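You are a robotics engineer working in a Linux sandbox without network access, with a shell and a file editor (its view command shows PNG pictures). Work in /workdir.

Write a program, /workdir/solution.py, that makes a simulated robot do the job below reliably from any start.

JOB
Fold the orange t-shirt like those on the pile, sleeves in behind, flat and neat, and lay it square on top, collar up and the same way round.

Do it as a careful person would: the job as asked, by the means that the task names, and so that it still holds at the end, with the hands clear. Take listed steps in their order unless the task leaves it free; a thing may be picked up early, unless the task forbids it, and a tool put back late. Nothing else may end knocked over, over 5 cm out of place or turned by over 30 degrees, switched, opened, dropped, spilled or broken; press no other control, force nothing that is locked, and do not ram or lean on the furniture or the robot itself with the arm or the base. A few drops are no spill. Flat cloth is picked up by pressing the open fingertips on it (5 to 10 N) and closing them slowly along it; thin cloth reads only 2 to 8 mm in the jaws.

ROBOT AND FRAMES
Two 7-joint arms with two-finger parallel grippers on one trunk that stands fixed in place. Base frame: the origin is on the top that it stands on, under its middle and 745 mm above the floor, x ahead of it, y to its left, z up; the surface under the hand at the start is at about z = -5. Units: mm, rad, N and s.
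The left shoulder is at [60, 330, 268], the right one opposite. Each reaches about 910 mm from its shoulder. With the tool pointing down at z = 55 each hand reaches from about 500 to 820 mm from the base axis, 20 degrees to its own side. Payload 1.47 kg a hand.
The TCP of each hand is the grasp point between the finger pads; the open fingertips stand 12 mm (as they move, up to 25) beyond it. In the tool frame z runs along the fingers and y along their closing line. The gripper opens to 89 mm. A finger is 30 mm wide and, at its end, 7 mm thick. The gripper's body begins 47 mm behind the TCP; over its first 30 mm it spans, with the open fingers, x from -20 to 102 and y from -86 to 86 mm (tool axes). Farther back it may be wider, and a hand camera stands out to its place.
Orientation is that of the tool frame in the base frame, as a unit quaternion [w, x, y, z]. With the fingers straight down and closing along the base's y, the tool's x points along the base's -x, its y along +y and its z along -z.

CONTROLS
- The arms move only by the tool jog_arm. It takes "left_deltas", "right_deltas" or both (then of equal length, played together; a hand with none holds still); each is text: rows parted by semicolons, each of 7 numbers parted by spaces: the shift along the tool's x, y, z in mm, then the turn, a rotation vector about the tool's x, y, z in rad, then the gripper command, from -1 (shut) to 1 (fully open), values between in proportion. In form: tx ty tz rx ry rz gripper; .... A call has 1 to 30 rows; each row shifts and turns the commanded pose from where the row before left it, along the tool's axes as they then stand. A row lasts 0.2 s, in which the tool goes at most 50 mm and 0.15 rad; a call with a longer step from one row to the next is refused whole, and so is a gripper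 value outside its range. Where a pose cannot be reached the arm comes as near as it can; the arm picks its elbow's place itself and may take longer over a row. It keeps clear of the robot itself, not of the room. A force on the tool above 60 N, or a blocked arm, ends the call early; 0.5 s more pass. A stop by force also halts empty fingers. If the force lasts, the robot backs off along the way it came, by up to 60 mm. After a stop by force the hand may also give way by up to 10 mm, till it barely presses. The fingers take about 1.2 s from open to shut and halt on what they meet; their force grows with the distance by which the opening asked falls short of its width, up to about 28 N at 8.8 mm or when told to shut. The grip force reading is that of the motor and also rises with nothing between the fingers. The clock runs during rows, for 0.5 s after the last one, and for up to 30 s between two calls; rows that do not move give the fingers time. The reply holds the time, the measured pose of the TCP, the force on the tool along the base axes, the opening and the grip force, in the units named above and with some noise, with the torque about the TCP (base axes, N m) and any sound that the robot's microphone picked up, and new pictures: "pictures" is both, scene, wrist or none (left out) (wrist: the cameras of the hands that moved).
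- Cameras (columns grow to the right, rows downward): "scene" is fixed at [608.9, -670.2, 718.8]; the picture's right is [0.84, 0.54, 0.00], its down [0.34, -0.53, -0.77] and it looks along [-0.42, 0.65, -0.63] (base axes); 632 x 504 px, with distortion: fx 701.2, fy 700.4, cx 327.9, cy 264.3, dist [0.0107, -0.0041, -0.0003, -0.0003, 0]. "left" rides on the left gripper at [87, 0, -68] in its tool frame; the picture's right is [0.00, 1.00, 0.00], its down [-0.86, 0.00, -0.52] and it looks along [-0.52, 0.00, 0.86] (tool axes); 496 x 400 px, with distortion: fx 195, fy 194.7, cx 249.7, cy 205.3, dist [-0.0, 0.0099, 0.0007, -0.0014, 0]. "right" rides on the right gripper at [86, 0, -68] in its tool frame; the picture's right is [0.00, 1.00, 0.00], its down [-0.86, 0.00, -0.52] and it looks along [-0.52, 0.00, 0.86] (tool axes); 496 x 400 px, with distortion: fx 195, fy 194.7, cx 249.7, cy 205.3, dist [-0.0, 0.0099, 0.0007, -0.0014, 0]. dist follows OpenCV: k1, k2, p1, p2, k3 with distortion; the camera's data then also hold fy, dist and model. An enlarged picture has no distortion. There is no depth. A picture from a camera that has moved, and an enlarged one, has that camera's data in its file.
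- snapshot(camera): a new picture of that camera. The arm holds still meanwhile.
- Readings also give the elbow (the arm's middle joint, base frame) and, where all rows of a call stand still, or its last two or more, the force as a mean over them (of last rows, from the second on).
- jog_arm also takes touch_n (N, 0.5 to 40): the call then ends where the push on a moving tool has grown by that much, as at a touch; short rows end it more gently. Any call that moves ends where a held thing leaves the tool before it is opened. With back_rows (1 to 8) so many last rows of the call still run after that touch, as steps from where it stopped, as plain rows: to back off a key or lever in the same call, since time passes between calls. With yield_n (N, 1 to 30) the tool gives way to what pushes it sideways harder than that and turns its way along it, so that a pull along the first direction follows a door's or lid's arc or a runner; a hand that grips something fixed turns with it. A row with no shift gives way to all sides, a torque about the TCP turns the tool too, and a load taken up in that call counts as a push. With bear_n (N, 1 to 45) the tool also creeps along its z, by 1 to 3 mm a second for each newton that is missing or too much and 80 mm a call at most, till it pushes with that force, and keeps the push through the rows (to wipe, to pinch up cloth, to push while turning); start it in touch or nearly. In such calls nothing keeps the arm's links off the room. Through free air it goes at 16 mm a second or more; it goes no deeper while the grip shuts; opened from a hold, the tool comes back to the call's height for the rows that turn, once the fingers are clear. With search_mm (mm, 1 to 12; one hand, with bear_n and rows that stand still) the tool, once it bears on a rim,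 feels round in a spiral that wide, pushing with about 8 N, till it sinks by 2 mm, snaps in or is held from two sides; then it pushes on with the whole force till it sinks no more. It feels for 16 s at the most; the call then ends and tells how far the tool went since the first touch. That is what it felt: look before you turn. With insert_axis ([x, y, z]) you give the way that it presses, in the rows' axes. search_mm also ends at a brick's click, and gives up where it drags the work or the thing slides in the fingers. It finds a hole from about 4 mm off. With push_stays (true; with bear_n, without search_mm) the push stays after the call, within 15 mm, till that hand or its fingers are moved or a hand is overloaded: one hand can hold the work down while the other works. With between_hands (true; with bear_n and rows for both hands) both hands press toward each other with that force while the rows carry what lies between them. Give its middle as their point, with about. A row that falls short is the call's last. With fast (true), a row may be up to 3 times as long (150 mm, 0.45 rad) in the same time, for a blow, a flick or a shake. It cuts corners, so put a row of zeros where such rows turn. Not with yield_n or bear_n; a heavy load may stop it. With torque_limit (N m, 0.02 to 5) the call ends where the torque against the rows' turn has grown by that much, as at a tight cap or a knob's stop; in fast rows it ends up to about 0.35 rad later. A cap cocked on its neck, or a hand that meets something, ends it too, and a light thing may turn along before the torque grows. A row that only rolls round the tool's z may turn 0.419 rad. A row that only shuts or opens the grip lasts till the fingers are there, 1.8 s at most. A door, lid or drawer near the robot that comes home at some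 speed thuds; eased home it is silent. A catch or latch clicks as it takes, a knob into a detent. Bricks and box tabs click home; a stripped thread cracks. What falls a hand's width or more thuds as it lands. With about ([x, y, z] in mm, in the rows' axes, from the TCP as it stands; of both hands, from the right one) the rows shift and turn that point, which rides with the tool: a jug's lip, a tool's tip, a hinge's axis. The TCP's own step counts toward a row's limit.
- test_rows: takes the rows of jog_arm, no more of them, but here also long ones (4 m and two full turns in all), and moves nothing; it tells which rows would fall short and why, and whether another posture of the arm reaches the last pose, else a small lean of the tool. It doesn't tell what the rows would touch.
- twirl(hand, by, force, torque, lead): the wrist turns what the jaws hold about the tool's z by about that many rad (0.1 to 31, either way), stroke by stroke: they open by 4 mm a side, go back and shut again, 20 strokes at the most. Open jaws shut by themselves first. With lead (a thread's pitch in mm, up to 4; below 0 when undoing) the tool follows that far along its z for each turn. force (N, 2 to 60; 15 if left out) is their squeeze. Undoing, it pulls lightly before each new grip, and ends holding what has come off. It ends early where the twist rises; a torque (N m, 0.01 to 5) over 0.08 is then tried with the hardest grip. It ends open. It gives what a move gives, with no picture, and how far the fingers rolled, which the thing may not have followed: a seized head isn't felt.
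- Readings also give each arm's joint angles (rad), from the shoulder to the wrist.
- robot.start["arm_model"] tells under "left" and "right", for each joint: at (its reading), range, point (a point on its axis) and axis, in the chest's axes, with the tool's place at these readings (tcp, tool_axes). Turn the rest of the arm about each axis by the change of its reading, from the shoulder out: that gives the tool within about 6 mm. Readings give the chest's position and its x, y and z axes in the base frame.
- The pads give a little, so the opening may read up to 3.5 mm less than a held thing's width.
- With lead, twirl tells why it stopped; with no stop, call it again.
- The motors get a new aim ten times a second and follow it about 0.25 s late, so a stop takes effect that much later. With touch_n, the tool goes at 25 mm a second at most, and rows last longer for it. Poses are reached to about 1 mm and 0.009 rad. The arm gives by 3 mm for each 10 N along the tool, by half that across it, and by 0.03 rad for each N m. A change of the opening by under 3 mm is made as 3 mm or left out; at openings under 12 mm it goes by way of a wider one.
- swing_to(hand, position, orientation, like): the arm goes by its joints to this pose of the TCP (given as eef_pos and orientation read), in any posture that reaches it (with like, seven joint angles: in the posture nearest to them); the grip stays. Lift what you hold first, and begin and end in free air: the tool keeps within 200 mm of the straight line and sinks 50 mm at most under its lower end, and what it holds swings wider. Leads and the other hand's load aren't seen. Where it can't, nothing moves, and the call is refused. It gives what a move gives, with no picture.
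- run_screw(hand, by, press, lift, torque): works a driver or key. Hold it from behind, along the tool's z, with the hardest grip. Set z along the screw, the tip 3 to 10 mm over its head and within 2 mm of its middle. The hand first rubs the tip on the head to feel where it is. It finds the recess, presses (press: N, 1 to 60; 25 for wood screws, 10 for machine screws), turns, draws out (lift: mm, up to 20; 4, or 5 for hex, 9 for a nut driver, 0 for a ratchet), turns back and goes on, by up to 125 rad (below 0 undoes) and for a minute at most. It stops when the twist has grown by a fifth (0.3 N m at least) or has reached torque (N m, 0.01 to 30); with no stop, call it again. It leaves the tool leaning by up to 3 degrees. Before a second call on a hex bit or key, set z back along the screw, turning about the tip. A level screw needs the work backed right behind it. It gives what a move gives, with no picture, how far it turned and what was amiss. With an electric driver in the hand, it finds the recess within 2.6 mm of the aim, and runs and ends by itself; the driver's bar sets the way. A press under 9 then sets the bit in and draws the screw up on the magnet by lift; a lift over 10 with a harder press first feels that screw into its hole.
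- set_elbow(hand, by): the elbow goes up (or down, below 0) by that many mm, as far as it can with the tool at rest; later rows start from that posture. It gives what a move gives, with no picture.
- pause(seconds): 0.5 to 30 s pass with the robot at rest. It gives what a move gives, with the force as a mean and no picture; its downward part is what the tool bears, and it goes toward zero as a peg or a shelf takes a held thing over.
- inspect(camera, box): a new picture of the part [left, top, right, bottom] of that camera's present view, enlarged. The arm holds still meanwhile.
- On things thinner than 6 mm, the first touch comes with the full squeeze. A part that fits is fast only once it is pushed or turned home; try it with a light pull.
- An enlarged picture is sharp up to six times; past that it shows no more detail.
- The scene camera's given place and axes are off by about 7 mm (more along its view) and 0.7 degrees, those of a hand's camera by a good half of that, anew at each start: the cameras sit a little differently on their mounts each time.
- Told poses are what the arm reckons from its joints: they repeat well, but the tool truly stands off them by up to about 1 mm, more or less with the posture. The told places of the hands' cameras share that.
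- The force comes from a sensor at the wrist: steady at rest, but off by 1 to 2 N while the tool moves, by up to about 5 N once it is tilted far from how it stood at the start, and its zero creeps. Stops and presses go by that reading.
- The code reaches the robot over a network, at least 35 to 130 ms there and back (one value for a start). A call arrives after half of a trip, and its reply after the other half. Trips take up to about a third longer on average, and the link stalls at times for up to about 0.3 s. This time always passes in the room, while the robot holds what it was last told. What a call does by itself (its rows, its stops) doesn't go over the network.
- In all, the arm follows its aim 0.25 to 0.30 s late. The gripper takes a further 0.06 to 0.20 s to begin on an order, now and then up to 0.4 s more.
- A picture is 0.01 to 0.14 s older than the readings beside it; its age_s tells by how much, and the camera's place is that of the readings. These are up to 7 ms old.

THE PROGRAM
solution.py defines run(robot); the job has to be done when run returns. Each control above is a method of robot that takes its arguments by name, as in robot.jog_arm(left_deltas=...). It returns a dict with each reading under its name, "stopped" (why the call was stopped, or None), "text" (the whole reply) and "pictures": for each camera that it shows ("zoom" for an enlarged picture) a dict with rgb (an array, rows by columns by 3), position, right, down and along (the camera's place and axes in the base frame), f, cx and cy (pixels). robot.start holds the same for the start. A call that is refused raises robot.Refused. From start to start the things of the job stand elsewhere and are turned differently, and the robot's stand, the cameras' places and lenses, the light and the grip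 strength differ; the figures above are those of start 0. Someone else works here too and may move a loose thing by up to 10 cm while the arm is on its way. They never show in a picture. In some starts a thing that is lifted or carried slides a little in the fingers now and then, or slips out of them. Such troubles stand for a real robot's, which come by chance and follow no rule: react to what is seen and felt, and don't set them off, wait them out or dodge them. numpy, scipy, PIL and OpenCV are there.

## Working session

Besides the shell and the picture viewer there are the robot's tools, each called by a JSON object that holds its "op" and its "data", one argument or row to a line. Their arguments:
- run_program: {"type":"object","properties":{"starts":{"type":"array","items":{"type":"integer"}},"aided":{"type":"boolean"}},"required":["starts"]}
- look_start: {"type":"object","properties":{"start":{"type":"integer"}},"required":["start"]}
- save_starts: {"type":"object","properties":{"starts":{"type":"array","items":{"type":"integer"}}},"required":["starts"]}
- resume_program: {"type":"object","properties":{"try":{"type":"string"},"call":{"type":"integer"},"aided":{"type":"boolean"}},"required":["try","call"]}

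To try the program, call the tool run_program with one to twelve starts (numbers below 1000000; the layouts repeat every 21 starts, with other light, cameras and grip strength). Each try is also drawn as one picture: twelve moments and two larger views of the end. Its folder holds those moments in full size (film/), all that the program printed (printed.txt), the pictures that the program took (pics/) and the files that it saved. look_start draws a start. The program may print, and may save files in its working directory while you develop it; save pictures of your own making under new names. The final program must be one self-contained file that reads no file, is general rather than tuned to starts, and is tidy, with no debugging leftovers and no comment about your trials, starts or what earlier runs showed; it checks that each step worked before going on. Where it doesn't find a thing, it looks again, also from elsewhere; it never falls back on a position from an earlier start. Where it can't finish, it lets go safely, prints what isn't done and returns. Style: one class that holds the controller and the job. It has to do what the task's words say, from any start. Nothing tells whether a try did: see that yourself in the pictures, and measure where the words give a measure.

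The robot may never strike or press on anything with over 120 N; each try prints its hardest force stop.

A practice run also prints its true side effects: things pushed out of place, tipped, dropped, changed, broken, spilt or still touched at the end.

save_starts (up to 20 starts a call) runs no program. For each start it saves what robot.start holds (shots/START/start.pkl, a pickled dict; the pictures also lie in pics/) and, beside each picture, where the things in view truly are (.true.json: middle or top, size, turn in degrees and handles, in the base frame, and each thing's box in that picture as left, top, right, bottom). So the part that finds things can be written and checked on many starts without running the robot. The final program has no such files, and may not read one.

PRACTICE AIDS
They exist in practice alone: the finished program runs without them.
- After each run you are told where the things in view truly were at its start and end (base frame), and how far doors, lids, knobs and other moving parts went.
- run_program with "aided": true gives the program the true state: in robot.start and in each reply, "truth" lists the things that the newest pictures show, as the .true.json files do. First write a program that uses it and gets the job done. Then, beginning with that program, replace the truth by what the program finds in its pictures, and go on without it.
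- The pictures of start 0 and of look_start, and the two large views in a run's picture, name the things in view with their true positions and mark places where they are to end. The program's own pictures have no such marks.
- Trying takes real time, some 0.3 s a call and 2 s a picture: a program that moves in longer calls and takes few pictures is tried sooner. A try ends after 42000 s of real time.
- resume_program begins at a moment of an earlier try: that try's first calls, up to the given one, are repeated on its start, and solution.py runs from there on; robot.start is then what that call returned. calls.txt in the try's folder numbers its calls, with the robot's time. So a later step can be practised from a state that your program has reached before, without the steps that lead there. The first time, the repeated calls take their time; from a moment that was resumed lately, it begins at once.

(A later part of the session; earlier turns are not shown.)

```bash
cd /workdir && cat src/c_arm.py
```

```text
class ShirtFolder:
    """The controller of both arms and the steps of the job. A step that fails raises RuntimeError."""

    def __init__(self, robot):
        self.robot = robot
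        self.reading = robot.start
        self.random = np.random.default_rng(0)
        models = [robot.start["arm_model"][name] for name in NAMES]
        self.model_angles = np.array([model["at"] for model in models])
        self.model_range = np.array([model["range"] for model in models])
        self.model_pivots = unit(np.array([model["axis"] for model in models]))
        self.model_tool = np.array([model["tool_axes"] for model in models]).swapaxes(1, 2)
        self.model_places = np.array([[*model["point"], model["tcp"]] for model in models]) + robot.start["chest position"]
        self.model_places[:, 7] += TIP * self.model_tool[..., 2]
        self.shoulder = self.model_places[:, 1]
        self.lens = [robot.start["pictures"][name] for name in NAMES]
        self.mount, self.white = np.zeros((2, 6)), np.zeros((2, 2))
        self.table_z, self.pile_height = -5.0, 40.0
        self.edges = self.walls = np.zeros((0, 3))
        self.pile = self.pile_half = self.pile_shape = None
        self.shirt = self.frame = self.face_up = None
        self.under_way = {}
        self.state = [self.read_state(hand) for hand in HANDS]

    # ---------------------------------------------------------------- the arms' geometry, for arrays of hands too

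    def azimuth(self, hand, place):
        return heading(place[..., :2] - self.shoulder[hand, :2])

    def tips(self, track):
        return track[..., :3] + self.table_z * UP

    def chain(self, hand, joints):
        """At some joint angles: the places of the joints and fingertips, the joints' axes and the tool's axes."""
        turns = rotations((joints - self.model_angles[hand])[..., None] * self.model_pivots[hand])
        for joint in range(1, 7):
            turns[..., joint, :, :] = turns[..., joint - 1, :, :] @ turns[..., joint, :, :]
        links = dot(turns, np.diff(self.model_places[hand], axis=-2)[..., None, :])
        places = self.shoulder[hand][..., None, :] + np.cumsum(np.insert(links, 0, 0, axis=-2), axis=-2)
        return places, dot(turns, self.model_pivots[hand][..., None, :]), turns[..., 6, :, :] @ self.model_tool[hand]

    def follow(self, hand, joints, tips, axes, free=np.ones((7, 1))):
        """The joint angles one step on toward a pose, by the least motion of the free joints, as the robot picks it."""
        places, pivots, tool = self.chain(hand, joints)
        miss = np.concatenate([(tips - places[..., 7, :]) / 300, np.cross(tool, axes, axis=-2).sum(-1) / 2], -1)
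        effects = np.concatenate([np.cross(pivots, places[..., 7:, :] - places[..., :7, :]) / 300, pivots], -1) * free
        step = (effects @ np.linalg.solve(effects.swapaxes(-1, -2) @ effects + 1e-3 * np.eye(6), miss[..., None]))[..., 0]
        return joints + step / np.maximum(norm(step) / 0.7, 1)[..., None]

    def posture(self, hand, waypoints):
        """The joint angles with which an arm takes up waypoints, its elbow up."""
        joints = np.zeros_like(waypoints[..., :7]) + (0, -0.2, 0, 1.9, 0, 1.3, 0)
        joints[..., 0] = -SIDES[hand] * self.azimuth(hand, waypoints) - waypoints[..., 7]
        joints[..., 2] = waypoints[..., 7]
        joints[..., 6] = SIDES[hand] * (waypoints[..., 3] - self.azimuth(hand, waypoints))
        axes = tool_axes(self.lean(hand, waypoints))
        for _ in range(6):
            joints = self.follow(hand, joints, self.tips(waypoints), axes, np.arange(7)[:, None] != 2)
        return joints

    def lean(self, hand, track):
        """The track with the tool leant toward or away from the shoulder as far as reaching it takes."""
        track, out = track.copy(), toward(self.azimuth(hand, track))
        tips = self.tips(track) - self.shoulder[hand]
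        for _ in range(5):
            angle, outward = norm(track[..., 4:6]), dot(track[..., 4:6], out)
            level = norm(tips[..., :2] - TOOL * np.sinc(angle / np.pi)[..., None] * track[..., 4:6]) - WRIST * np.cos(outward)
            rise = tips[..., 2] + TOOL * np.cos(angle) - WRIST * np.sin(outward)
            nearest, farthest = (np.sqrt(np.maximum(span ** 2 - rise ** 2, 110 ** 2)) for span in (160, 628))
            track[..., 4:6] += np.clip((level - np.clip(level, nearest, farthest)) / TOOL, -0.2, 0.2)[..., None] * out
        return track

    def body(self, hand, joints, opening):
        """The centres of the balls around an arm, and the room that it has to its limits and to fixed things."""
        places, pivots, tool = self.chain(hand, joints)
        balls = HAND_BALLS[:, :3] + np.multiply.outer(opening, HAND_BALLS[:, 4:] * (0, 1, 0))
        joint, link, along, inward, _ = ARM_BALLS.T
        off = (pivots[..., link, :] * along[:, None] + pivots[..., joint, :] * inward[:, None]) * SIDES[hand][..., None, None]
        centres = np.concatenate([places[..., 7:, :] + balls @ tool.swapaxes(-1, -2), places[..., joint, :] - off], -2)
        own, other = self.shoulder[hand][..., None, :], self.shoulder[1 - hand][..., None, :]
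        heights, order = centres[..., 2] - self.table_z, np.arange(len(RADII))
        to_pile = np.hypot(np.maximum(self.to_pile(centres[..., :2]), 0), np.maximum(heights - self.pile_height, 0))
        gaps = [np.where(order > 1, np.minimum(heights, to_pile) + 12, np.inf),
                np.where(order < len(HAND_BALLS), to_rod(centres, own * (1 - UP), own) - 75, np.inf),
                *(to_rod(centres, *ends) - radius for *ends, radius in ((other * (1 - UP), other, 75), *TRUNK)),
                *(wall[2] - centres[..., :2] @ wall[:2] - 20 for wall in self.walls)]
        to_limits = np.minimum(joints - self.model_range[hand, :, 0], self.model_range[hand, :, 1] - joints)
        to_lock = np.hypot(np.sin(joints[..., 1]), np.maximum(np.cos(joints[..., 2]), 0))
        return centres, np.min([(np.min(gaps, 0) - RADII).min(-1), 200 * to_limits.min(-1) - 10, 120 * to_lock - 50], 0)

    def sweep(self, hand, track):
        """What body gives, for an arm that plays a track; a lean for the sake of reach counts as a lack of room."""
        legs = np.abs(np.diff(track, axis=0))
        sizes = np.maximum(norm(legs[..., :3]) / 50, legs[..., 3] / 0.35)
        wanted = subdivide(track, [int(size.max()) + 1 for size in sizes])
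        track = self.lean(hand, wanted)
        joints = [self.posture(hand, wanted[0])]
        for tips, axes in zip(self.tips(track)[1:], tool_axes(track)[1:]):
            joints.append(self.follow(hand, joints[-1], tips, axes))
        centres, room = self.body(hand, np.array(joints), track[..., 6])
        return centres, np.minimum(room, np.minimum(30 + track[..., 2], 65) - 60 * norm((track - wanted)[..., 4:6]))

    def rooms(self, hands, jobs):
        """For many jobs: the least room of each arm, between the arms, and around cloth that both hold."""
        centres, rooms = self.sweep(hands, jobs)
        if hands.shape[1] == 1:
            other = self.shoulder[1 - hands, None]
            return np.c_[rooms.min(0), (to_rod(centres, other, other + 550 * UP) - 68 - RADII).min((0, 3))]
        cloth = self.to_stands(np.linspace(jobs[..., 0, :2], jobs[..., 1, :2], 7)).min((0, 1)) + 25
        return np.c_[rooms.min(0), room_between(centres[:, :, 0], centres[:, :, 1]).min(0), cloth]

    def assign(self, jobs, leeway=1.0):
        """Gives each of several like jobs to the hands that have the most room for it.

        Where room is short it tries other elbow postures and, within a leeway, turns and leans of the tools.
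        Returns a plan for each job: its cost, its least room and each hand's track.
        """
        count, width = len(jobs), jobs[0].shape[1]
        choices = np.tile(mesh(*[HANDS] * (width + 1)).reshape(-1, width + 1), (count, 1))
        hands, family = (choices[:, :1] + np.arange(width)) % 2, np.arange(len(choices)).reshape(count, -1)
        plain = np.repeat(np.stack(jobs, 1), family.shape[1], 1)
        roll = plain[..., 3] - self.azimuth(hands, plain)
        middle = (roll.min(0) + roll.max(0)) / 2
        turn = np.pi * (np.floor(-middle / np.pi) + choices[:, 1:])
        plain[..., 3] += turn
        tracks, changes = plain.copy(), np.zeros((len(choices), width, 5))
        cost, room = np.full((2, len(choices)), np.inf)
        tried, trials = family.ravel(), changes.copy()
        for _ in range(4 + 8 // count):
            varied = plain[:, tried]
            varied[..., 4:6] *= 1 - np.minimum(0.5 * leeway * np.abs(trials[..., 3:4]), 1)
            varied[..., 3:6] += leeway * trials[..., :3] * (0.3, 0.12, 0.12)
            varied[..., 7] = 0.7 * trials[..., 4]
            rooms = self.rooms(hands[tried], varied)
            costs = cramp(rooms).sum(1) + (trials ** 2 @ (9, 6, 6, 8, 0.5) + 0.2 * np.abs(middle + turn)[tried]).sum(1)
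            for trial, which in enumerate(tried):
                if costs[trial] < cost[which]:
                    cost[which], room[which] = costs[trial], rooms[trial].min()
                    tracks[:, which], changes[which] = varied[:, trial], trials[trial]
            leaders = np.take_along_axis(family, np.argsort(cost[family])[:, :2], 1)
            tried = leaders[cost[leaders[:, 0]] > 2].ravel()
            if not tried.size:
                break
            tried = np.repeat(tried, max(2, 40 // len(tried)))
            steps = self.random.normal(0, 0.8, changes[tried].shape) * (self.random.random(changes[tried].shape) < 0.35)
            trials = np.clip(changes[tried] + steps, -1.8, 1.8)
        return [(cost[best], room[best], dict(zip(hands[best].tolist(), tracks[:, best].swapaxes(0, 1))))
                for best in leaders[:, 0]]

    def stops(self, hand, goal):
        """Waypoints for a hand's swings: where it stands, its goal, places over these, and places where it may wait."""
        state, roll = self.state[hand], np.clip(goal[3] - self.azimuth(hand, goal), -1.6, 1.6)
        eased = way(state, state[2], state[3], elbow=np.clip(state[7], -1, 1))
        return np.array([state, goal, raised(goal, 260), raised(eased, 200), raised(eased, 420)]
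                        + [way(self.shoulder[hand, :2] + 215 * toward(angle), 560, angle + roll)
                           for angle in SIDES[hand] * np.linspace(-1.2, 1.8, 7)])

    # ---------------------------------------------------------------- moving

    def read(self, hand, name):
        return np.array(self.reading[f"{NAMES[hand]}_{name}"], float)

    def read_pose(self, hand):
        return self.read(hand, "eef_pos"), Rotation.from_quat(np.roll(self.read(hand, "orientation"), -1)).as_matrix()

    def read_state(self, hand):
        """The waypoint at which the hand stands, its yaw unwound as the last joint is."""
        position, axes = self.read_pose(hand)
        tilt = unit(axes[:2, 2]) * np.arccos(np.clip(-axes[2, 2], -1, 1))
        yaw = heading(Rotation.from_rotvec([-tilt[1], tilt[0], 0]).apply(axes[:, 0]))
        tip, opening, joints = position + TIP * axes[:, 2], self.read(hand, "opening"), self.read(hand, "joint angles")
        yaw = wrap(yaw, self.azimuth(hand, tip) + SIDES[hand] * joints[6])
        return way(tip, tip[2] - self.table_z, yaw, tilt, opening if opening > 18 else 0, joints[2])

    def rows(self, tracks, step, turn):
        """Cuts tracks into rows of equal duration: the TCP's place, its axes and the opening at each."""
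        parts = 10
        dense = {hand: self.lean(hand, subdivide(np.array([self.state[hand], *track]), parts))
                 for hand, track in tracks.items()}
        cost = 1e-6
        for path in dense.values():
            turns = Rotation.from_matrix(tool_axes(path))
            cost = np.maximum(cost, norm(np.diff(path[:, :3], axis=0)) / step)
            cost = np.maximum(cost, (turns[:-1].inv() * turns[1:]).magnitude() / turn)
        clock = np.r_[0, np.cumsum(cost)]
        legs = [np.linspace(a, b, int(np.ceil(b - a)) + 1)[1:] for a, b in zip(clock[::parts], clock[parts::parts])]
        rows = {}
        for hand, path in dense.items():
            path = np.stack([np.interp(np.concatenate(legs), clock, column) for column in path.T], -1)
            axes = tool_axes(path)
            openings = np.repeat([waypoint[6] for waypoint in tracks[hand]], [len(leg) for leg in legs])
            rows[hand] = list(zip(self.tips(path) - TIP * axes[:, :, 2], axes, openings))
        return rows

    def deltas(self, hand, rows):
        """Rows as the text that jog_arm takes."""
        position, axes = self.read_pose(hand)
        lines = []
        for next_position, next_axes, opening in rows:
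            values = [*(next_position - position) @ axes, *Rotation.from_matrix(axes.T @ next_axes).as_rotvec(),
                      min(opening / 44.5 - 1, 1)]
            lines.append(" ".join(f"{value:.4f}" for value in values))
            position, axes = next_position, next_axes
        return ";".join(lines)

    def command(self, control, **arguments):
        """Calls a control that moves the robot, and notes where the hands then stand."""
        try:
            self.reading = control(**arguments)
        except self.robot.Refused as refusal:
            raise RuntimeError(str(refusal)) from refusal
        self.state = [self.read_state(hand) for hand in HANDS]
        if self.reading["stopped"]:
            raise RuntimeError(self.reading["stopped"])

    def move(self, tracks, step=42.0, turn=0.125, **options):
        """Plays the hands' tracks together from where they stand."""
        rows = self.rows(tracks, step, turn)
        for first in range(0, len(next(iter(rows.values()))), 30):
            part = {hand: listed[first:first + 30] for hand, listed in rows.items()}
            self.command(self.robot.jog_arm, **options,
                         **{NAMES[hand] + "_deltas": self.deltas(hand, part[hand]) for hand in part})
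            if "bear_n" not in options and any(norm(self.read_pose(hand)[0] - part[hand][-1][0]) > 15 for hand in part):
                raise RuntimeError("a move fell short")

    def swing(self, hand, waypoint):
        """Swings an empty hand to a waypoint. Tells whether the robot took the order."""
        axes = tool_axes(self.lean(hand, waypoint))
        try:
            self.command(self.robot.swing_to, hand=NAMES[hand], position=(self.tips(waypoint) - TIP * axes[:, 2]).tolist(),
                         orientation=np.roll(Rotation.from_matrix(axes).as_quat(), 1).tolist(),
                         like=self.posture(hand, waypoint).tolist())
        except RuntimeError as trouble:
            if not isinstance(trouble.__cause__, self.robot.Refused):
                raise
            return False
        return True

    def swing_rooms(self, hand, postures):
        """The room along an arm's swing from each of its postures to each, with the other arm in each of its own."""
        centres, room = self.body(hand, np.linspace(postures[hand][:, None], postures[hand][None], 14), self.state[hand][6])
        waiting, _ = self.body(1 - hand, postures[1 - hand], self.state[1 - hand][6])
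        tips = centres[..., :2, :].mean(-2)
        room = np.min([room, tips[..., 2] - self.table_z - 80, 200 - to_rod(tips, tips[0], tips[-1] + 1)], axis=0)
        return np.minimum(room[..., None], room_between(centres[..., None, :, :], waiting))

    def approach(self, tracks):
        """Swings the empty hands in turn to the starts of their tracks; a hand without one gets out of the way."""
        goals = [tracks[hand][0] if hand in tracks else state for hand, state in enumerate(self.state)]
        self.settle([opened(raised(state, HOVER), min(state[6], goal[6])) for state, goal in zip(self.state, goals)])
        stops = [self.stops(hand, goals[hand]) for hand in HANDS]
        postures = [np.vstack([self.read(hand, "joint angles"), self.posture(hand, stops[hand][1:])]) for hand in HANDS]
        count = len(stops[0])
        start, end, other = np.indices((count,) * 3)
        costs, final = np.full((count ** 2 + 1,) * 2, np.inf), []
        for hand, (stride, other_stride) in enumerate(((count, 1), (1, count))):
            room, turn = self.swing_rooms(hand, postures), np.abs(postures[hand][:, None] - postures[hand]).max(-1)
            free = room.min(0) > min(room[0, 0, 0, 0] - 5, -10)
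            costs[start * stride + other * other_stride, end * stride + other * other_stride] = np.where(
                free, 3 + turn[..., None] + cramp(room - 10).mean(0) + cramp(room).max(0), np.inf)
            if hand in tracks:
                final.append(np.where(turn[1] < 0.03, 1, np.inf))
            else:
                waiting, _ = self.body(hand, postures[hand], self.state[hand][6])
                between = room_between(self.sweep(1 - hand, tracks[1 - hand])[0][:, None], waiting).min(0)
                final.append(np.where((stops[hand][:, 2] > 400) & (between > 0), 5 * cramp(between / 3), np.inf))
        costs[:-1, -1] = np.add.outer(*final).ravel()
        here = 0
        while (onward := dijkstra(costs.T, indices=count ** 2, return_predecessors=True)[1][here]) != count ** 2:
            if onward < 0:
                raise RuntimeError("there is no free way for the arms")
            hand = int(onward // count == here // count)
            if self.swing(hand, stops[hand][divmod(onward, count)[hand]]):
                here = onward
            else:
                costs[here, onward] = np.inf
        self.settle([opened(state, goal[6]) for state, goal in zip(self.state, goals)])

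    def settle(self, waypoints):
        """Moves each hand to a waypoint close by, unless it is there."""
        tracks = {hand: [waypoints[hand]] for hand in HANDS if norm(waypoints[hand] - self.state[hand]) > 4}
        if tracks:
            self.move(tracks)

    def touch(self, place, start, end):
        """The height at which shut fingertips, going down between two heights, touch something."""
        jobs = [np.array([[way(place, height, yaw)] for height in (start + 50, start, max(end, 0))]) for yaw in (0, QUARTER)]
        tracks = min(self.assign(jobs, 0), key=lambda plan: plan[0])[2]
        (hand, track), = tracks.items()
        self.approach(tracks)
        self.move({hand: track[1:2]})
        try:
            self.move({hand: [way(place, end, track[0, 3])]}, step=3, touch_n=3)
        except RuntimeError:
            height = self.state[hand][2]
            self.move({hand: track[:1]})
            return height
        raise RuntimeError("the fingers felt nothing where a surface should be")
```

```bash
cd /workdir && cat src/d_see.py
```

```text
    # ---------------------------------------------------------------- seeing

    def tint(self, shots, places, height):
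        """How much warmer and greener than the table the shots, as (hand, picture), show places on average."""
        points = at_height(places, self.table_z + height)
        seen = np.array([tints(picture, camera_of(picture, self.mount[hand]), points) - self.white[hand]
                         for hand, picture in shots])
        return np.nansum(seen, 0) / np.maximum(np.isfinite(seen).sum(0), 1)

    def warmth(self, shots, centre, half, height):
        """A map from above: its cells' places, and how warm in colour the things on the table are there."""
        places = centre + mesh(*[np.linspace(-half, half, 500)] * 2)
        return places, self.tint(shots, places, height)[..., 0] * (self.on_table(places) > 5)

    def on_table(self, places):
        return np.min(self.edges[:, 2] - places @ self.edges[:, :2].T, axis=-1, initial=1e3)

    def to_pile(self, places):
        if self.pile is None:
            return np.full(places.shape[:-1], np.inf)
        return outside_box(to_frame(self.pile, places), self.pile_half + 8)

    def to_stands(self, places):
        return np.min([norm(places) - 58, *(norm(places - at[:2]) - 68 for at in self.shoulder)], axis=0)

    def clearance(self, places):
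        """How far places lie from the table's edges, the robot's stands and the pile."""
        return np.min([self.on_table(places), self.to_stands(places), self.to_pile(places)], axis=0)

    def survey(self):
        """Turns both hands high over the table to see all of it, and the walls. Returns the shots."""
        shots = []
        if self.reading is self.robot.start:
            shots += enumerate(self.lens)
        else:
            inward = self.random.uniform(0.1, 0.4)
            self.approach({hand: way(at[:2] + (300, -inward * at[1]), 450, -2.4, opening=89)[None]
                           for hand, at in enumerate(self.shoulder)})
        starts = list(self.state)
        for share in (0.8, 0.4, 0, -0.4):
            self.move({hand: [way(start, 450, share * np.copysign(np.pi, start[3]), opening=89)] * 2
                       for hand, start in enumerate(starts)}, pictures="wrist")
            shots += [(hand, self.reading["pictures"][NAMES[hand]]) for hand in HANDS]
        return shots

    def find_pile(self, shots):
        """Finds the pile's rough place. Returns its outline."""
        places, warmth = self.warmth(shots, np.array([200, 0]), 900, self.pile_height)
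        outline = outline_of(places, warmth < -0.33)
        if outline is None:
            raise RuntimeError("no pile of folded shirts is in sight")
        self.pile, self.pile_half = fit_box(outline, 0)
        return outline

    def read_room(self, shots):
        """Finds the cameras' colour casts, the pile's rough place, the table's edges and the walls."""
        ahead = at_height(mesh(np.arange(150, 450, 10.0), np.arange(-300, 300, 10.0)), self.table_z)
        for hand in HANDS:
            seen = [tints(picture, camera_of(picture), ahead) for taker, picture in shots if taker == hand]
            self.white[hand] = np.nanmedian(seen, axis=(0, 1, 2))
        pile = self.find_pile(shots)
        self.find_table(shots, np.vstack([pile + 15 * unit(pile - self.pile[:2])]
                                         + [shoulder[:2] + box((30, 30)) for shoulder in self.shoulder]))
        walls = []
        for side, edge in enumerate(self.edges):
            span = np.linspace(-self.edges[side - 1, 2], self.edges[side - 3, 2], 40)
            beyond = turned(mesh(edge[2] + np.arange(40, 140, 10), span), heading(edge))
            tint = self.tint(shots, beyond, 0)
            if np.mean(tint[..., 1] - tint[..., 0] / 2 > 0.07) > max(0.15, 3 * np.mean(tint[..., 0] > 0.2)):
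                walls.append(edge + [0, 0, 15])
        self.walls = np.reshape(walls, (-1, 3))

    def find_table(self, shots, inner):
        """Fits the table's edges, and with them how each camera sits on its mount, to the edges in the shots."""
        edges = [edges_of(picture) for _, picture in shots]

        def landed(mounts, which=0):
            return np.vstack([land(camera_of(picture, mounts[hand]), rays[which], self.table_z)
                              for (hand, picture), rays in zip(shots, edges)])

        def misses(guess):
            points = landed(guess[5:].reshape(2, 6))
            return (dot(points, toward(guess[0] + sides * QUARTER)) - guess[1 + sides]) / far

        told = np.zeros((2, 6))
        normals = heading(landed(told, 1) - landed(told)) - QUARTER
        eyes = np.repeat([picture["position"] for _, picture in shots], [len(rays[0]) for rays in edges], axis=0)
        far = np.maximum(norm(at_height(landed(told), self.table_z) - eyes) / 500, 1) ** 1.5
        guess = np.r_[rectangle_around(landed(told), normals, inner), told.ravel()]
        sides = np.round((normals - guess[0]) / QUARTER).astype(int) % 4
        kept = (np.abs(misses(guess)) < 18) & (np.abs(wrap(normals - guess[0], 0, QUARTER)) < 0.12)
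        doubt = np.r_[0.1, [30] * 4, [3] * 12]
        fit = least_squares(lambda trial: np.r_[0.6 * np.arcsinh(misses(trial)[kept] / 2), (trial - guess) / doubt],
                            guess, max_nfev=12).x
        self.edges = np.c_[toward(fit[0] + QUARTER * np.arange(4)), fit[1:5]]
        self.mount = fit[5:].reshape(2, 6)

    def viewpoint(self, places):
        """The hand and the waypoint from which its camera sees some places best from above."""
        centre = (places.min(0) + places.max(0)) / 2
        shifts = np.arange(-240, 241, 60)
        grid = mesh(shifts, shifts, (330, 400, 470), np.arange(-4, 5) * np.pi / 6, (0, 0.15, 0.3)).reshape(-1, 5)
        ways = opened(np.c_[grid[:, :4], grid[:, 4:] * toward(grid[:, 3]), np.zeros((len(grid), 2))], 89)
        axes = tool_axes(ways)
        ways[:, :2] += centre - (axes @ CAMERA)[:, :2]
        rays = (at_height(places, 0.0) - (ways[:, :3] + axes @ CAMERA)[:, None]) @ axes @ CAMERA_AXES.T
        sight = np.minimum(in_view(pixels_of(self.lens[0], rays)).min(1), 10) - 0.06 * norm(grid[:, :2])
        ways, sight = ways[np.argsort(-sight)[:900]], -np.sort(-sight)[:900]
        found = []
        for hand in HANDS:
            merit = (sight - cramp(self.sweep(hand, ways[None])[1][0] - 15) - 400 * norm(self.lean(hand, ways) - ways)
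                     - 1.5 * np.abs(ways[:, 3] - self.state[hand][3]) + 0.01 * ways[:, 2]
                     - 0.01 * norm(ways[:, :2] - self.shoulder[hand, :2]))
            found.append((merit.max(), hand, ways[merit.argmax()]))
        return max(found)[1:]

    def look(self, places, height=4.0, margin=50.0):
        """Takes an enlarged picture of some places from above and returns it as a map of warmth."""
        centre = (places.min(0) + places.max(0)) / 2
        places = places[np.argmax(places @ toward(np.arange(16) * np.pi / 8).T, axis=0)]
        hand, waypoint = self.viewpoint(places)
        self.approach({hand: waypoint[None]})
        position, axes = self.read_pose(hand)
        around = at_height(places + margin * unit(places - centre), self.table_z)
        pixels = pixels_of(self.lens[hand], ((around - position) @ axes - CAMERA - TIP * UP) @ CAMERA_AXES.T)
        part = np.clip([pixels.min(0), pixels.max(0)], 0, (495, 325)).astype(int).ravel().tolist()
        picture = self.robot.inspect(camera=NAMES[hand], box=part)["pictures"]["zoom"]
        return self.warmth([(hand, picture)], centre, np.abs(around[:, :2] - centre).max() + 30, height)
```

```bash
cd /workdir && cat src/e_job.py
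```

```text
    def see_shirt(self, places, height=4.0):
        """Looks where the shirt should be, and on until all of it shows. Returns the last map."""
        for _ in range(4):
            cells, warmth = self.look(places, height)
            outline = outline_of(cells, warmth > 0.45)
            if outline is None:
                outline = self.find_shirt(self.survey())
            elif depth_in(cv2.convexHull(places.astype(np.float32)), outline[::5]).min() > -35:
                break
            places = outline + 20 * unit(outline - centroid(outline))
        else:
            raise RuntimeError("the orange shirt does not come into full view")
        inside = depth_in(outline[::4], cells[::4, ::4].reshape(-1, 2)) > 6
        self.shirt = outline
        self.face_up = np.mean(warmth[::4, ::4].ravel()[inside] < 0.2) * area(outline) > 300
        return cells, warmth

    def find_shirt(self, shots):
        places, warmth = self.warmth(shots, np.array([200, 0]), 900, 10)
        outline = outline_of(places, warmth > 0.4)
        if outline is None:
            raise RuntimeError("no orange shirt is in sight")
        return outline

    def see_pile(self):
        """Measures the pile's top shirt; its frame heads toward the collar."""
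        for _ in range(4):
            places, warmth = self.look(to_base(self.pile, box(self.pile_half + 25)), self.pile_height - 10)
            outline = outline_of(places, warmth < -0.3)
            if outline is None:
                self.find_pile(self.survey())
                continue
            pile, half = fit_box(outline, 0)
            shifted = norm(pile[:2] - self.pile[:2])
            pile, half = fit_box(outline, pile[2] + QUARTER * np.argmax(half))
            points = to_frame(pile, outline)
            ends = points[np.abs(points[:, 1]) < 0.7 * half[1], 0]
            neckline_ahead = np.ptp(ends[ends > 0]) > np.ptp(ends[ends < 0])
            self.pile, self.pile_half = pile + (0, 0, 0 if neckline_ahead else np.pi), half + 3
            self.pile_shape = to_frame(self.pile, outline)
            if shifted < 30:
                return
        raise RuntimeError("the pile does not come into full view")

    # ---------------------------------------------------------------- planning

    def site_costs(self, frames, footprint, pairs, wanted):
        """What frames cost by their heading, by how a footprint lies in them, and roughly by the hands' reach."""
        middle, frames = centroid(footprint), frames[:, None]
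        cost = (5 * np.abs(wrap(frames[..., 2] - wanted)) + 0.02 * norm(to_base(frames, middle) - (380, 0)))[:, 0]
        cost += cramp(self.clearance(to_base(frames, pairs[0]))).sum(1)
        for share, weight in ((1, 0.2), (0.85, 0.3), (0.5, 1.2)):
            ring = along_outline(middle + share * (footprint - middle), 45)
            cost += weight * cramp(self.clearance(to_base(frames, ring)) / 2 + 12).sum(1)
        for pair in pairs:
            spots = to_base(frames, pair)
            reaches = norm(spots - self.shoulder[:, None, None, :2])
            left, right = cramp(np.minimum((reaches - 170) / 2, (820 - reaches) / 4))
            to_walls = np.min(self.walls[:, 2] - spots @ self.walls[:, :2].T, axis=2, initial=1e3)
            cost += np.minimum(left + right[:, ::-1], right + left[:, ::-1])[:, 0] / 2
            cost += cramp(np.minimum(to_walls - 60, norm(spots) - 85)).sum(1) / 2
        return cost

    def site(self, footprint, pairs, tests, wanted, known=()):
        """The cost and the frame of the place where a footprint lies freely and the arms have room for their jobs.

        The footprint and the pairs of places that the hands must reach together are given in that frame, which
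        should head as wanted. Each test tells what one of the jobs costs in each of several frames.
        """
        frames = mesh(np.arange(0, 700, 30.0), np.arange(-540, 541, 30.0), np.arange(32) * np.pi / 16).reshape(-1, 3)
        found = [(np.inf, None)]
        for count, spacing in ((30, 90), (90, 60), (40, 25), (40, 18), (30, 12), (30, 8), (30, 5)):
            if spacing < 50:
                leaders = np.repeat([frame for _, frame in found[:spacing // 3]], 30, axis=0)
                frames = leaders + self.random.normal(0, spacing, leaders.shape) * (1.3, 1.3, 0.006)
            rough, spots = self.site_costs(frames, footprint, pairs, wanted), to_base(frames[:, None], np.vstack(pairs))
            batch, known, best = list(known), (), found[0][0]
            rough[rough > best - 5] = np.inf
            if spacing < 50:
                rough += self.random.uniform(0, 60, len(rough))
            while len(batch) < count and np.isfinite(rough).any():
                batch.append(frames[rough.argmin()])
                rough[norm(spots - spots[rough.argmin()]).max(1) < spacing] = np.inf
            frames, batch = frames[rough < 400], np.reshape(batch, (-1, 3))
            cost = self.site_costs(batch, footprint, pairs, wanted)
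            for test in tests:
                if len(batch):
                    cost += test(batch)
                    cost, batch = cost[cost < best + 120], batch[cost < best + 120]
            found = sorted([*found, *zip(cost, batch)], key=lambda option: option[0])
        return found[0]

    def shape(self, folds):
        """The outline that the shirt should have after so many folds, in the frame of its hem."""
        half = self.pile_half[1] - 2
        if folds == 3:
            return along_outline(box((LENGTH / 4, half)) + (LENGTH / 4 - 12, 0), 4)
        outline = along_outline(SHIRT, 4)
        for side in (1, -1)[:folds]:
            outline = along_outline(outline[side * outline[:, 1] < half], 4)
        return outline

    def next_fold(self, folds, outline):
        """The job that makes the next fold in a shirt of some outline, in the frame of its hem, and its leeway."""
        if folds == 2:
            return fold_down(outline), 0.6
        return fold_side(outline, (1, -1)[folds] * (self.pile_half[1] - 4)), 1.0

    def trial(self, job, leeway):
        """The test for a site that plans a job, which is given as a function of the frame."""
        return lambda frames: [plan[0] for plan in self.assign([job(frame) for frame in frames], leeway)]

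    def folding_site(self, arrival, known=()):
        """The cost and the frame of the best place to fold the shirt; arrival gives the job that lays it in a frame."""
        folds = [self.next_fold(count, self.shape(count)) for count in range(3)]
        tests = [self.trial(arrival, 1.0), *(self.trial(partial(placed, track=job), leeway) for job, leeway in folds),
                 lambda frames: [plan[0] for plan in self.tows(frames, self.shape(3), 4)]]
        pairs = [CORNERS, CORNERS + (LENGTH + 50, 0), np.array([HEM, SLEEVE]), np.array([HEM, SLEEVE]) * (1, -1)]
        return self.site(SHIRT, pairs, tests, self.pile[2] + np.pi, known)

    def staging_site(self, footprint, pair, arrival, onward):
        """The cost and the frame of the best place to lay the shirt face up, to be turned over onto the onward site."""
        tests = [arrival, self.trial(lambda frame: hang_by_hem(frame, to_base(frame, CORNERS), onward, True), 0.7)]
        return self.site(footprint, [CORNERS, pair], tests, onward[2] + np.pi)

    def tow_routes(self, packet, half, side, turn):
        """Ways to tow the folded shirt onto the pile by one side: the cost, its frames, and how far it has climbed."""
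        share = np.linspace(0, 1, 11)[:, None]
        out, tail = side * QUARTER, np.array([(along, -side * half[1]) for along in (-half[0], 0, half[0])])
        bends = [np.zeros(2)] + [length * toward(angle) for length in (120, 260) for angle in (0, 1.2, -1.2, 2.2, -2.2)]
        pull, push, run_up = (np.array(choices)[:, None] for choices in zip(*itertools.product(bends, bends, ([0], [70]))))
        first, goal = to_base(packet, tail[1]), to_base(self.pile, tail[1] - (0, 6 * side))
        last = goal - run_up * toward(self.pile[2] + out)
        path = ((1 - share) ** 3 * first + 3 * share * (1 - share) ** 2 * (first + turned(pull, packet[2] + out))
                + 3 * share ** 2 * (1 - share) * (last - turned(push, self.pile[2] + out)) + share ** 3 * last)
        angles = packet[2] + turn * np.r_[share[:, 0], 1]
        frames = np.insert(np.insert(path, len(share), goal, axis=1) - turned(tail[1], angles), 2, angles, axis=2)
        tails = to_base(frames[:, :, None], tail)
        steps = turned(np.diff(tails, axis=1), -(angles[1:, None] + angles[:-1, None]) / 2 - out)
        to_pile = self.to_pile(tails).min(2)
        cover = to_base(frames[:, 1:, None], along_outline(box((half[0], 70)) + tail[1] + (0, 70 * side), 50))
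        room = np.minimum(self.to_stands(cover).min((1, 2)) - 15, self.on_table(tails[:, 1:]).min((1, 2)) + 15)
        pushed, skidded = np.maximum(-steps[..., 0], 0).sum((1, 2)), np.abs(steps[..., 1]).mean(2)
        cost = (2 * np.maximum(-room, 0) + 0.5 * pushed + 0.02 * np.abs(steps).sum((1, 2, 3))
                + dot(skidded, 0.05 + 0.6 * (to_pile[:, 1:] < 30)) + abs(turn) * (5 + 40 * np.mean(to_pile < 30, 1)))
        return zip(cost, frames, np.clip(1 - to_pile / 70, 0, 1))

    def tows(self, hems, outline, variety):
        """For each of several frames, the best plan to tow a folded shirt of some outline from there onto the pile."""
        middle, half = fit_box(outline, np.pi)
        points, step_up = to_frame(middle, outline), way((0, 0), self.pile_height + 2, 0)
        waist, costs, jobs = points[np.abs(points[:, 0] - 10) < 15, 1], [], []
        for hem, side in itertools.product(hems, (1, -1)):
            packet = np.r_[to_base(hem, middle[:2]), hem[2] + middle[2]]
            grip, lift = scoop(side, (side * waist).max()), hoist(side, (side * waist).max())
            rise, least = np.vstack([grip, lift[:-1]]), wrap(self.pile[2] - packet[2])
            routes = sorted([*self.tow_routes(packet, half, side, least),
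                             *self.tow_routes(packet, half, side, least - np.copysign(2 * np.pi, least))],
                            key=lambda route: route[0])
            for rank in range(variety):
                cost, frames, climbed = routes[rank + 200 * rank ** 3 // variety ** 3]
                costs.append(cost)
                jobs.append(np.vstack([placed(packet, rise) + self.on_pile(packet[:2]) * step_up,
                                       [placed(frame, lift[-1]) for frame in frames] + np.outer(climbed, step_up),
                                       placed(np.r_[to_base(self.pile, (0, 7 * side)), frames[-1, 2]], rise[::-1]) + step_up]))
        plans = self.assign([job[:, None] for job in jobs], 0)
        totals = np.add(costs, [plan[0] for plan in plans])
        return [(totals[best], *plans[best][1:])
                for best in totals.reshape(len(hems), -1).argmin(1) + 2 * variety * np.arange(len(hems))]

    # ---------------------------------------------------------------- handling cloth

    def on_pile(self, place):
        return self.to_pile(place) < -10

    def reach_for(self, plan):
        """Brings the hands over the places where a plan begins. Returns their tracks."""
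        _, room, tracks = plan
        if room < -8:
            raise RuntimeError("the arms have no room for the next step")
        self.approach(tracks)
        self.under_way = tracks
        return tracks

    def take_hold(self, job, leeway):
        """Pinches the cloth where a job begins. Returns the rest of each hand's track."""
        job[:3, :, 2] += self.pile_height * self.on_pile(job[0, :, :2])
        tracks = self.reach_for(self.assign([job], leeway)[0])
        empty = list(tracks)
        for wider in (0, 12, 26):
            spots = {hand: tracks[hand][1] + way((0, 0), 0, 0, opening=wider) for hand in empty}
            self.move({hand: [raised(spot, spot[2] + 25), spot] for hand, spot in spots.items()}, step=30)
            self.move({hand: [spot] * 4 + [opened(spot, 0)] for hand, spot in spots.items()}, bear_n=7)
            empty = [hand for hand in tracks if not self.holds(hand)]
            if not empty:
                return {hand: track[2:] for hand, track in tracks.items()}
            self.move({hand: [opened(self.state[hand], 26)] for hand in empty})
        raise RuntimeError("the fingers did not catch the cloth")

    def holds(self, hand):
        return 1.4 < self.read(hand, "opening") < 18

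    def let_go(self):
        """Lays what the hands hold back by the way that they came, opens them and lifts them clear."""
        def try_move(tracks):
            try:
                self.move(tracks)
            except RuntimeError as trouble:
                print(f"While letting go: {trouble}.")

        if any(self.holds(hand) for hand in self.under_way):
            ways = {hand: subdivide(track[2:], 4) for hand, track in self.under_way.items()}
            nearest = np.argmin(sum(norm(ways[hand][:, :3] - self.state[hand][:3]) for hand in ways))
            try_move({hand: opened(ways[hand][max(nearest - 1, 0)::-1], self.state[hand][6]) for hand in ways})
        self.under_way = {}
        try_move({hand: [opened(state, max(state[6], 40))] for hand, state in enumerate(self.state)})
        try_move({hand: [raised(state, HOVER + self.pile_height)] for hand, state in enumerate(self.state)})

    def attempt(self, step, *arguments):
        """Runs a step, and lets go safely if it fails. Tells whether it went through."""
        try:
            step(*arguments)
            return True
        except RuntimeError as trouble:
            print(f"Trouble in {step.__name__}: {trouble}.")
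            self.let_go()
            return False

    # ---------------------------------------------------------------- the job

    def get_ready(self):
        """Finds the table, the pile and the shirt, and feels the heights of the first two."""
        shots = self.survey()
        self.read_room(shots)
        self.shirt = self.find_shirt(shots)
        places = mesh(np.arange(200, 600, 25.0), np.arange(-400, 401, 25.0)).reshape(-1, 2)
        free = np.minimum(self.clearance(places), -depth_in(self.shirt, places))
        level = self.touch(places[np.argmax(np.minimum(free, 130) - 0.1 * norm(places - (400, 0)))], 60, -25)
        self.table_z += level
        self.state = [self.read_state(hand) for hand in HANDS]
        self.read_room(shots)
        self.pile_height = self.touch(self.pile[:2], 90, 10)
        self.see_pile()

    def lies_as(self, folds):
        """Whether the shirt, as last seen, lies as it should after so many folds. If so, its frame is kept."""
        shape = self.shape(folds)
        body = shape[np.abs(shape[:, 1]) < HEM[1] + 3]
        guess = self.frame + np.r_[centroid(self.shirt) - to_base(self.frame, centroid(shape)), 0]
        frame = fit_points(body, self.shirt, guess)
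        missing = -depth_in(self.shirt, to_base(frame, body)).min()
        surplus = -depth_in(shape, to_frame(frame, self.shirt[::2])).min()
        if missing > 32 or surplus > 25 or self.face_up != (folds == 3):
            return False
        self.frame = frame
        return True

    def trail_out(self, site):
        """Draws the heap out by its most jutting tip. Returns its two ends, the one that was held first."""
        middle = centroid(self.shirt)
        tip = self.shirt[np.argmax(norm(self.shirt - middle))]
        inward = heading(middle - tip)
        spot, ends = tip + 12 * toward(inward), np.array([(440, 0), (10, 0)])
        tests = [self.trial(lambda frame: hang_by_ends(to_base(frame, ends), site), 2.0),
                 self.trial(partial(trail, spot, inward), 2.5)]
        footprint = np.array([(-20, 0), (40, 100), (300, 70), (480, 0), (300, -70), (40, -100)])
        _, lane = self.site(footprint, [ends], tests, site[2] + QUARTER)
        self.move(self.take_hold(trail(spot, inward, lane), 2.5))
        self.see_shirt(to_base(lane, box((250, 140)) + (230, 0)))
        held = outermost(self.shirt, toward(lane[2]))
        return [held, self.shirt[np.argmax(norm(self.shirt - held))]]

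    def free_hem(self, onward):
        """Hangs the shirt by two tips, and by others in turn, till they are the sleeves and the hem falls free."""
        tips, footprint = np.array([(320, 205), (320, -205)]), np.array([(0, 180), (290, 180), (290, -180), (0, -180)])
        arrival = self.trial(lambda frame: hang_by_ends(to_base(frame, tips), frame), 2.0)
        _, site = self.staging_site(footprint, tips, arrival, onward)
        self.frame, ends = site, self.trail_out(site)
        for exchanged in (1, 0, 1, 0):
            spots = np.array([end + 10 * unit(self.shirt[norm(self.shirt - end) < 40].mean(0) - end) for end in ends])
            self.move(self.take_hold(hang_by_ends(spots, site), 2.5))
            self.see_shirt(to_base(site, [(-10, 200), (360, 260), (360, -260), (-10, -200)]))
            if find_hem(self.shirt, site[2]):
                self.face_up = True
                return
            ends = [outermost(self.shirt, toward(site[2] + 1.1 * side)) for side in (1, -1)]
            ends[exchanged] = outermost(self.shirt, -toward(site[2]))
        raise RuntimeError("the hem does not come free")

    def turn_over(self, hem, onward, onward_cost):
        """Lifts the shirt by its hem, shakes the sleeves down and lays it out: face down if it can, else face up."""
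        cost, flip = np.inf, True
        if self.face_up:
            cost, site = self.folding_site(partial(hang_by_hem, *hem, flip=True), [onward])
        if cost > onward_cost + 50:
            arrival = self.trial(partial(hang_by_hem, *hem, flip=not self.face_up), 1.0)
            detour, stage = self.staging_site(SHIRT, CORNERS + (LENGTH + 50, 0), arrival, onward)
            if cost > onward_cost + detour + 20:
                site, flip = stage, not self.face_up
        tracks = self.take_hold(hang_by_hem(*hem, site, flip), 1.0)
        self.frame = site
        self.move({hand: track[:-7] for hand, track in tracks.items()})
        self.move({hand: [track[-8] - way((0, 0), 70, 0), track[-8]] * 3 for hand, track in tracks.items()},
                  step=130, turn=0.38, fast=True)
        self.move({hand: track[-7:] for hand, track in tracks.items()})
        self.see_shirt(to_base(site, SHIRT))

    def spread(self):
        """Brings the shirt to lie flat on its face."""
        cost, onward = self.folding_site(lay_by_hem)
        self.see_shirt(self.shirt, 8)
        failures = 0
        for _ in range(8):
            hem = self.frame is not None and failures < 2 and find_hem(self.shirt, self.frame[2])
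            if self.attempt(self.turn_over, hem, onward, cost) if hem else self.attempt(self.free_hem, onward):
                failures = 0
                if hem and self.lies_as(0):
                    return
            else:
                failures += 1
                self.see_shirt(self.shirt, 8)
        raise RuntimeError("the shirt does not come to lie flat on its face")

    def fold_once(self, folds):
        job, leeway = self.next_fold(folds, to_frame(self.frame, self.shirt))
        self.move(self.take_hold(placed(self.frame, job), leeway), step=35)

    def fold(self):
        """Folds both sides in, and then the collar half over the hem half."""
        folds = 0
        for _ in range(6):
            self.attempt(self.fold_once, folds)
            self.see_shirt(to_base(self.frame, self.shape(folds + 1)), (8, 8, 14)[folds])
            if self.lies_as(folds + 1):
                folds += 1
            elif not self.lies_as(folds):
                break
            if folds == 3:
                return
        raise RuntimeError("a fold did not come out neatly")

    def lay_on_pile(self):
        (hand, track), = self.reach_for(self.tows([self.frame], to_frame(self.frame, self.shirt), 50)[0]).items()
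        shut = np.argmin(track[:, 6]) + 1
        self.move({hand: track[1:shut]})
        if not self.holds(hand):
            raise RuntimeError("the fingers did not catch the folded shirt")
        try:
            self.move({hand: track[shut:]}, step=32)
        finally:
            self.frame[2] += self.state[hand][3] - track[0, 3]

    def stack(self):
        """Lays the folded shirt on the pile, and shifts it there till it lies square."""
        self.see_pile()
        for _ in range(4):
            self.attempt(self.lay_on_pile)
            cells, warmth = self.see_shirt(to_base(self.pile, box(self.pile_half + 10)), self.pile_height + 8)
            rim = outline_of(cells, (warmth > 0.45) | (warmth < -0.3))
            bare = to_frame(self.pile, rim[depth_in(self.shirt, rim) < -8])
            if not self.on_pile(centroid(self.shirt)):
                self.see_shirt(self.shirt, 14)
            elif len(bare) > 30:
                back = fit_points(bare, self.pile_shape, np.zeros(3))
                self.pile = np.r_[to_base(self.pile, to_frame(back, np.zeros(2))), self.pile[2] - back[2]]
            if not self.lies_as(3):
                raise RuntimeError("the folded shirt came undone")
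            points = to_frame(self.pile, self.shirt)
            overhang = np.r_[points.max(0) - self.pile_half, -points.min(0) - self.pile_half]
            if -18 < overhang.min() and overhang.max() < 15:
                return
        raise RuntimeError("the folded shirt does not come to lie square on the pile")

    def fold_and_stack(self):
        self.spread()
        self.fold()
        self.stack()

    def do_job(self):
        if not any(self.attempt(self.get_ready) for _ in range(3)):
            print("Not done: the shirt and the pile could not both be found, so nothing is folded.")
        elif not any(self.attempt(self.fold_and_stack) for _ in range(ROUNDS)):
            print("Not done: the orange shirt does not lie neatly folded on the pile.")
        else:
            print("Done: the orange shirt lies folded on the pile.")
```

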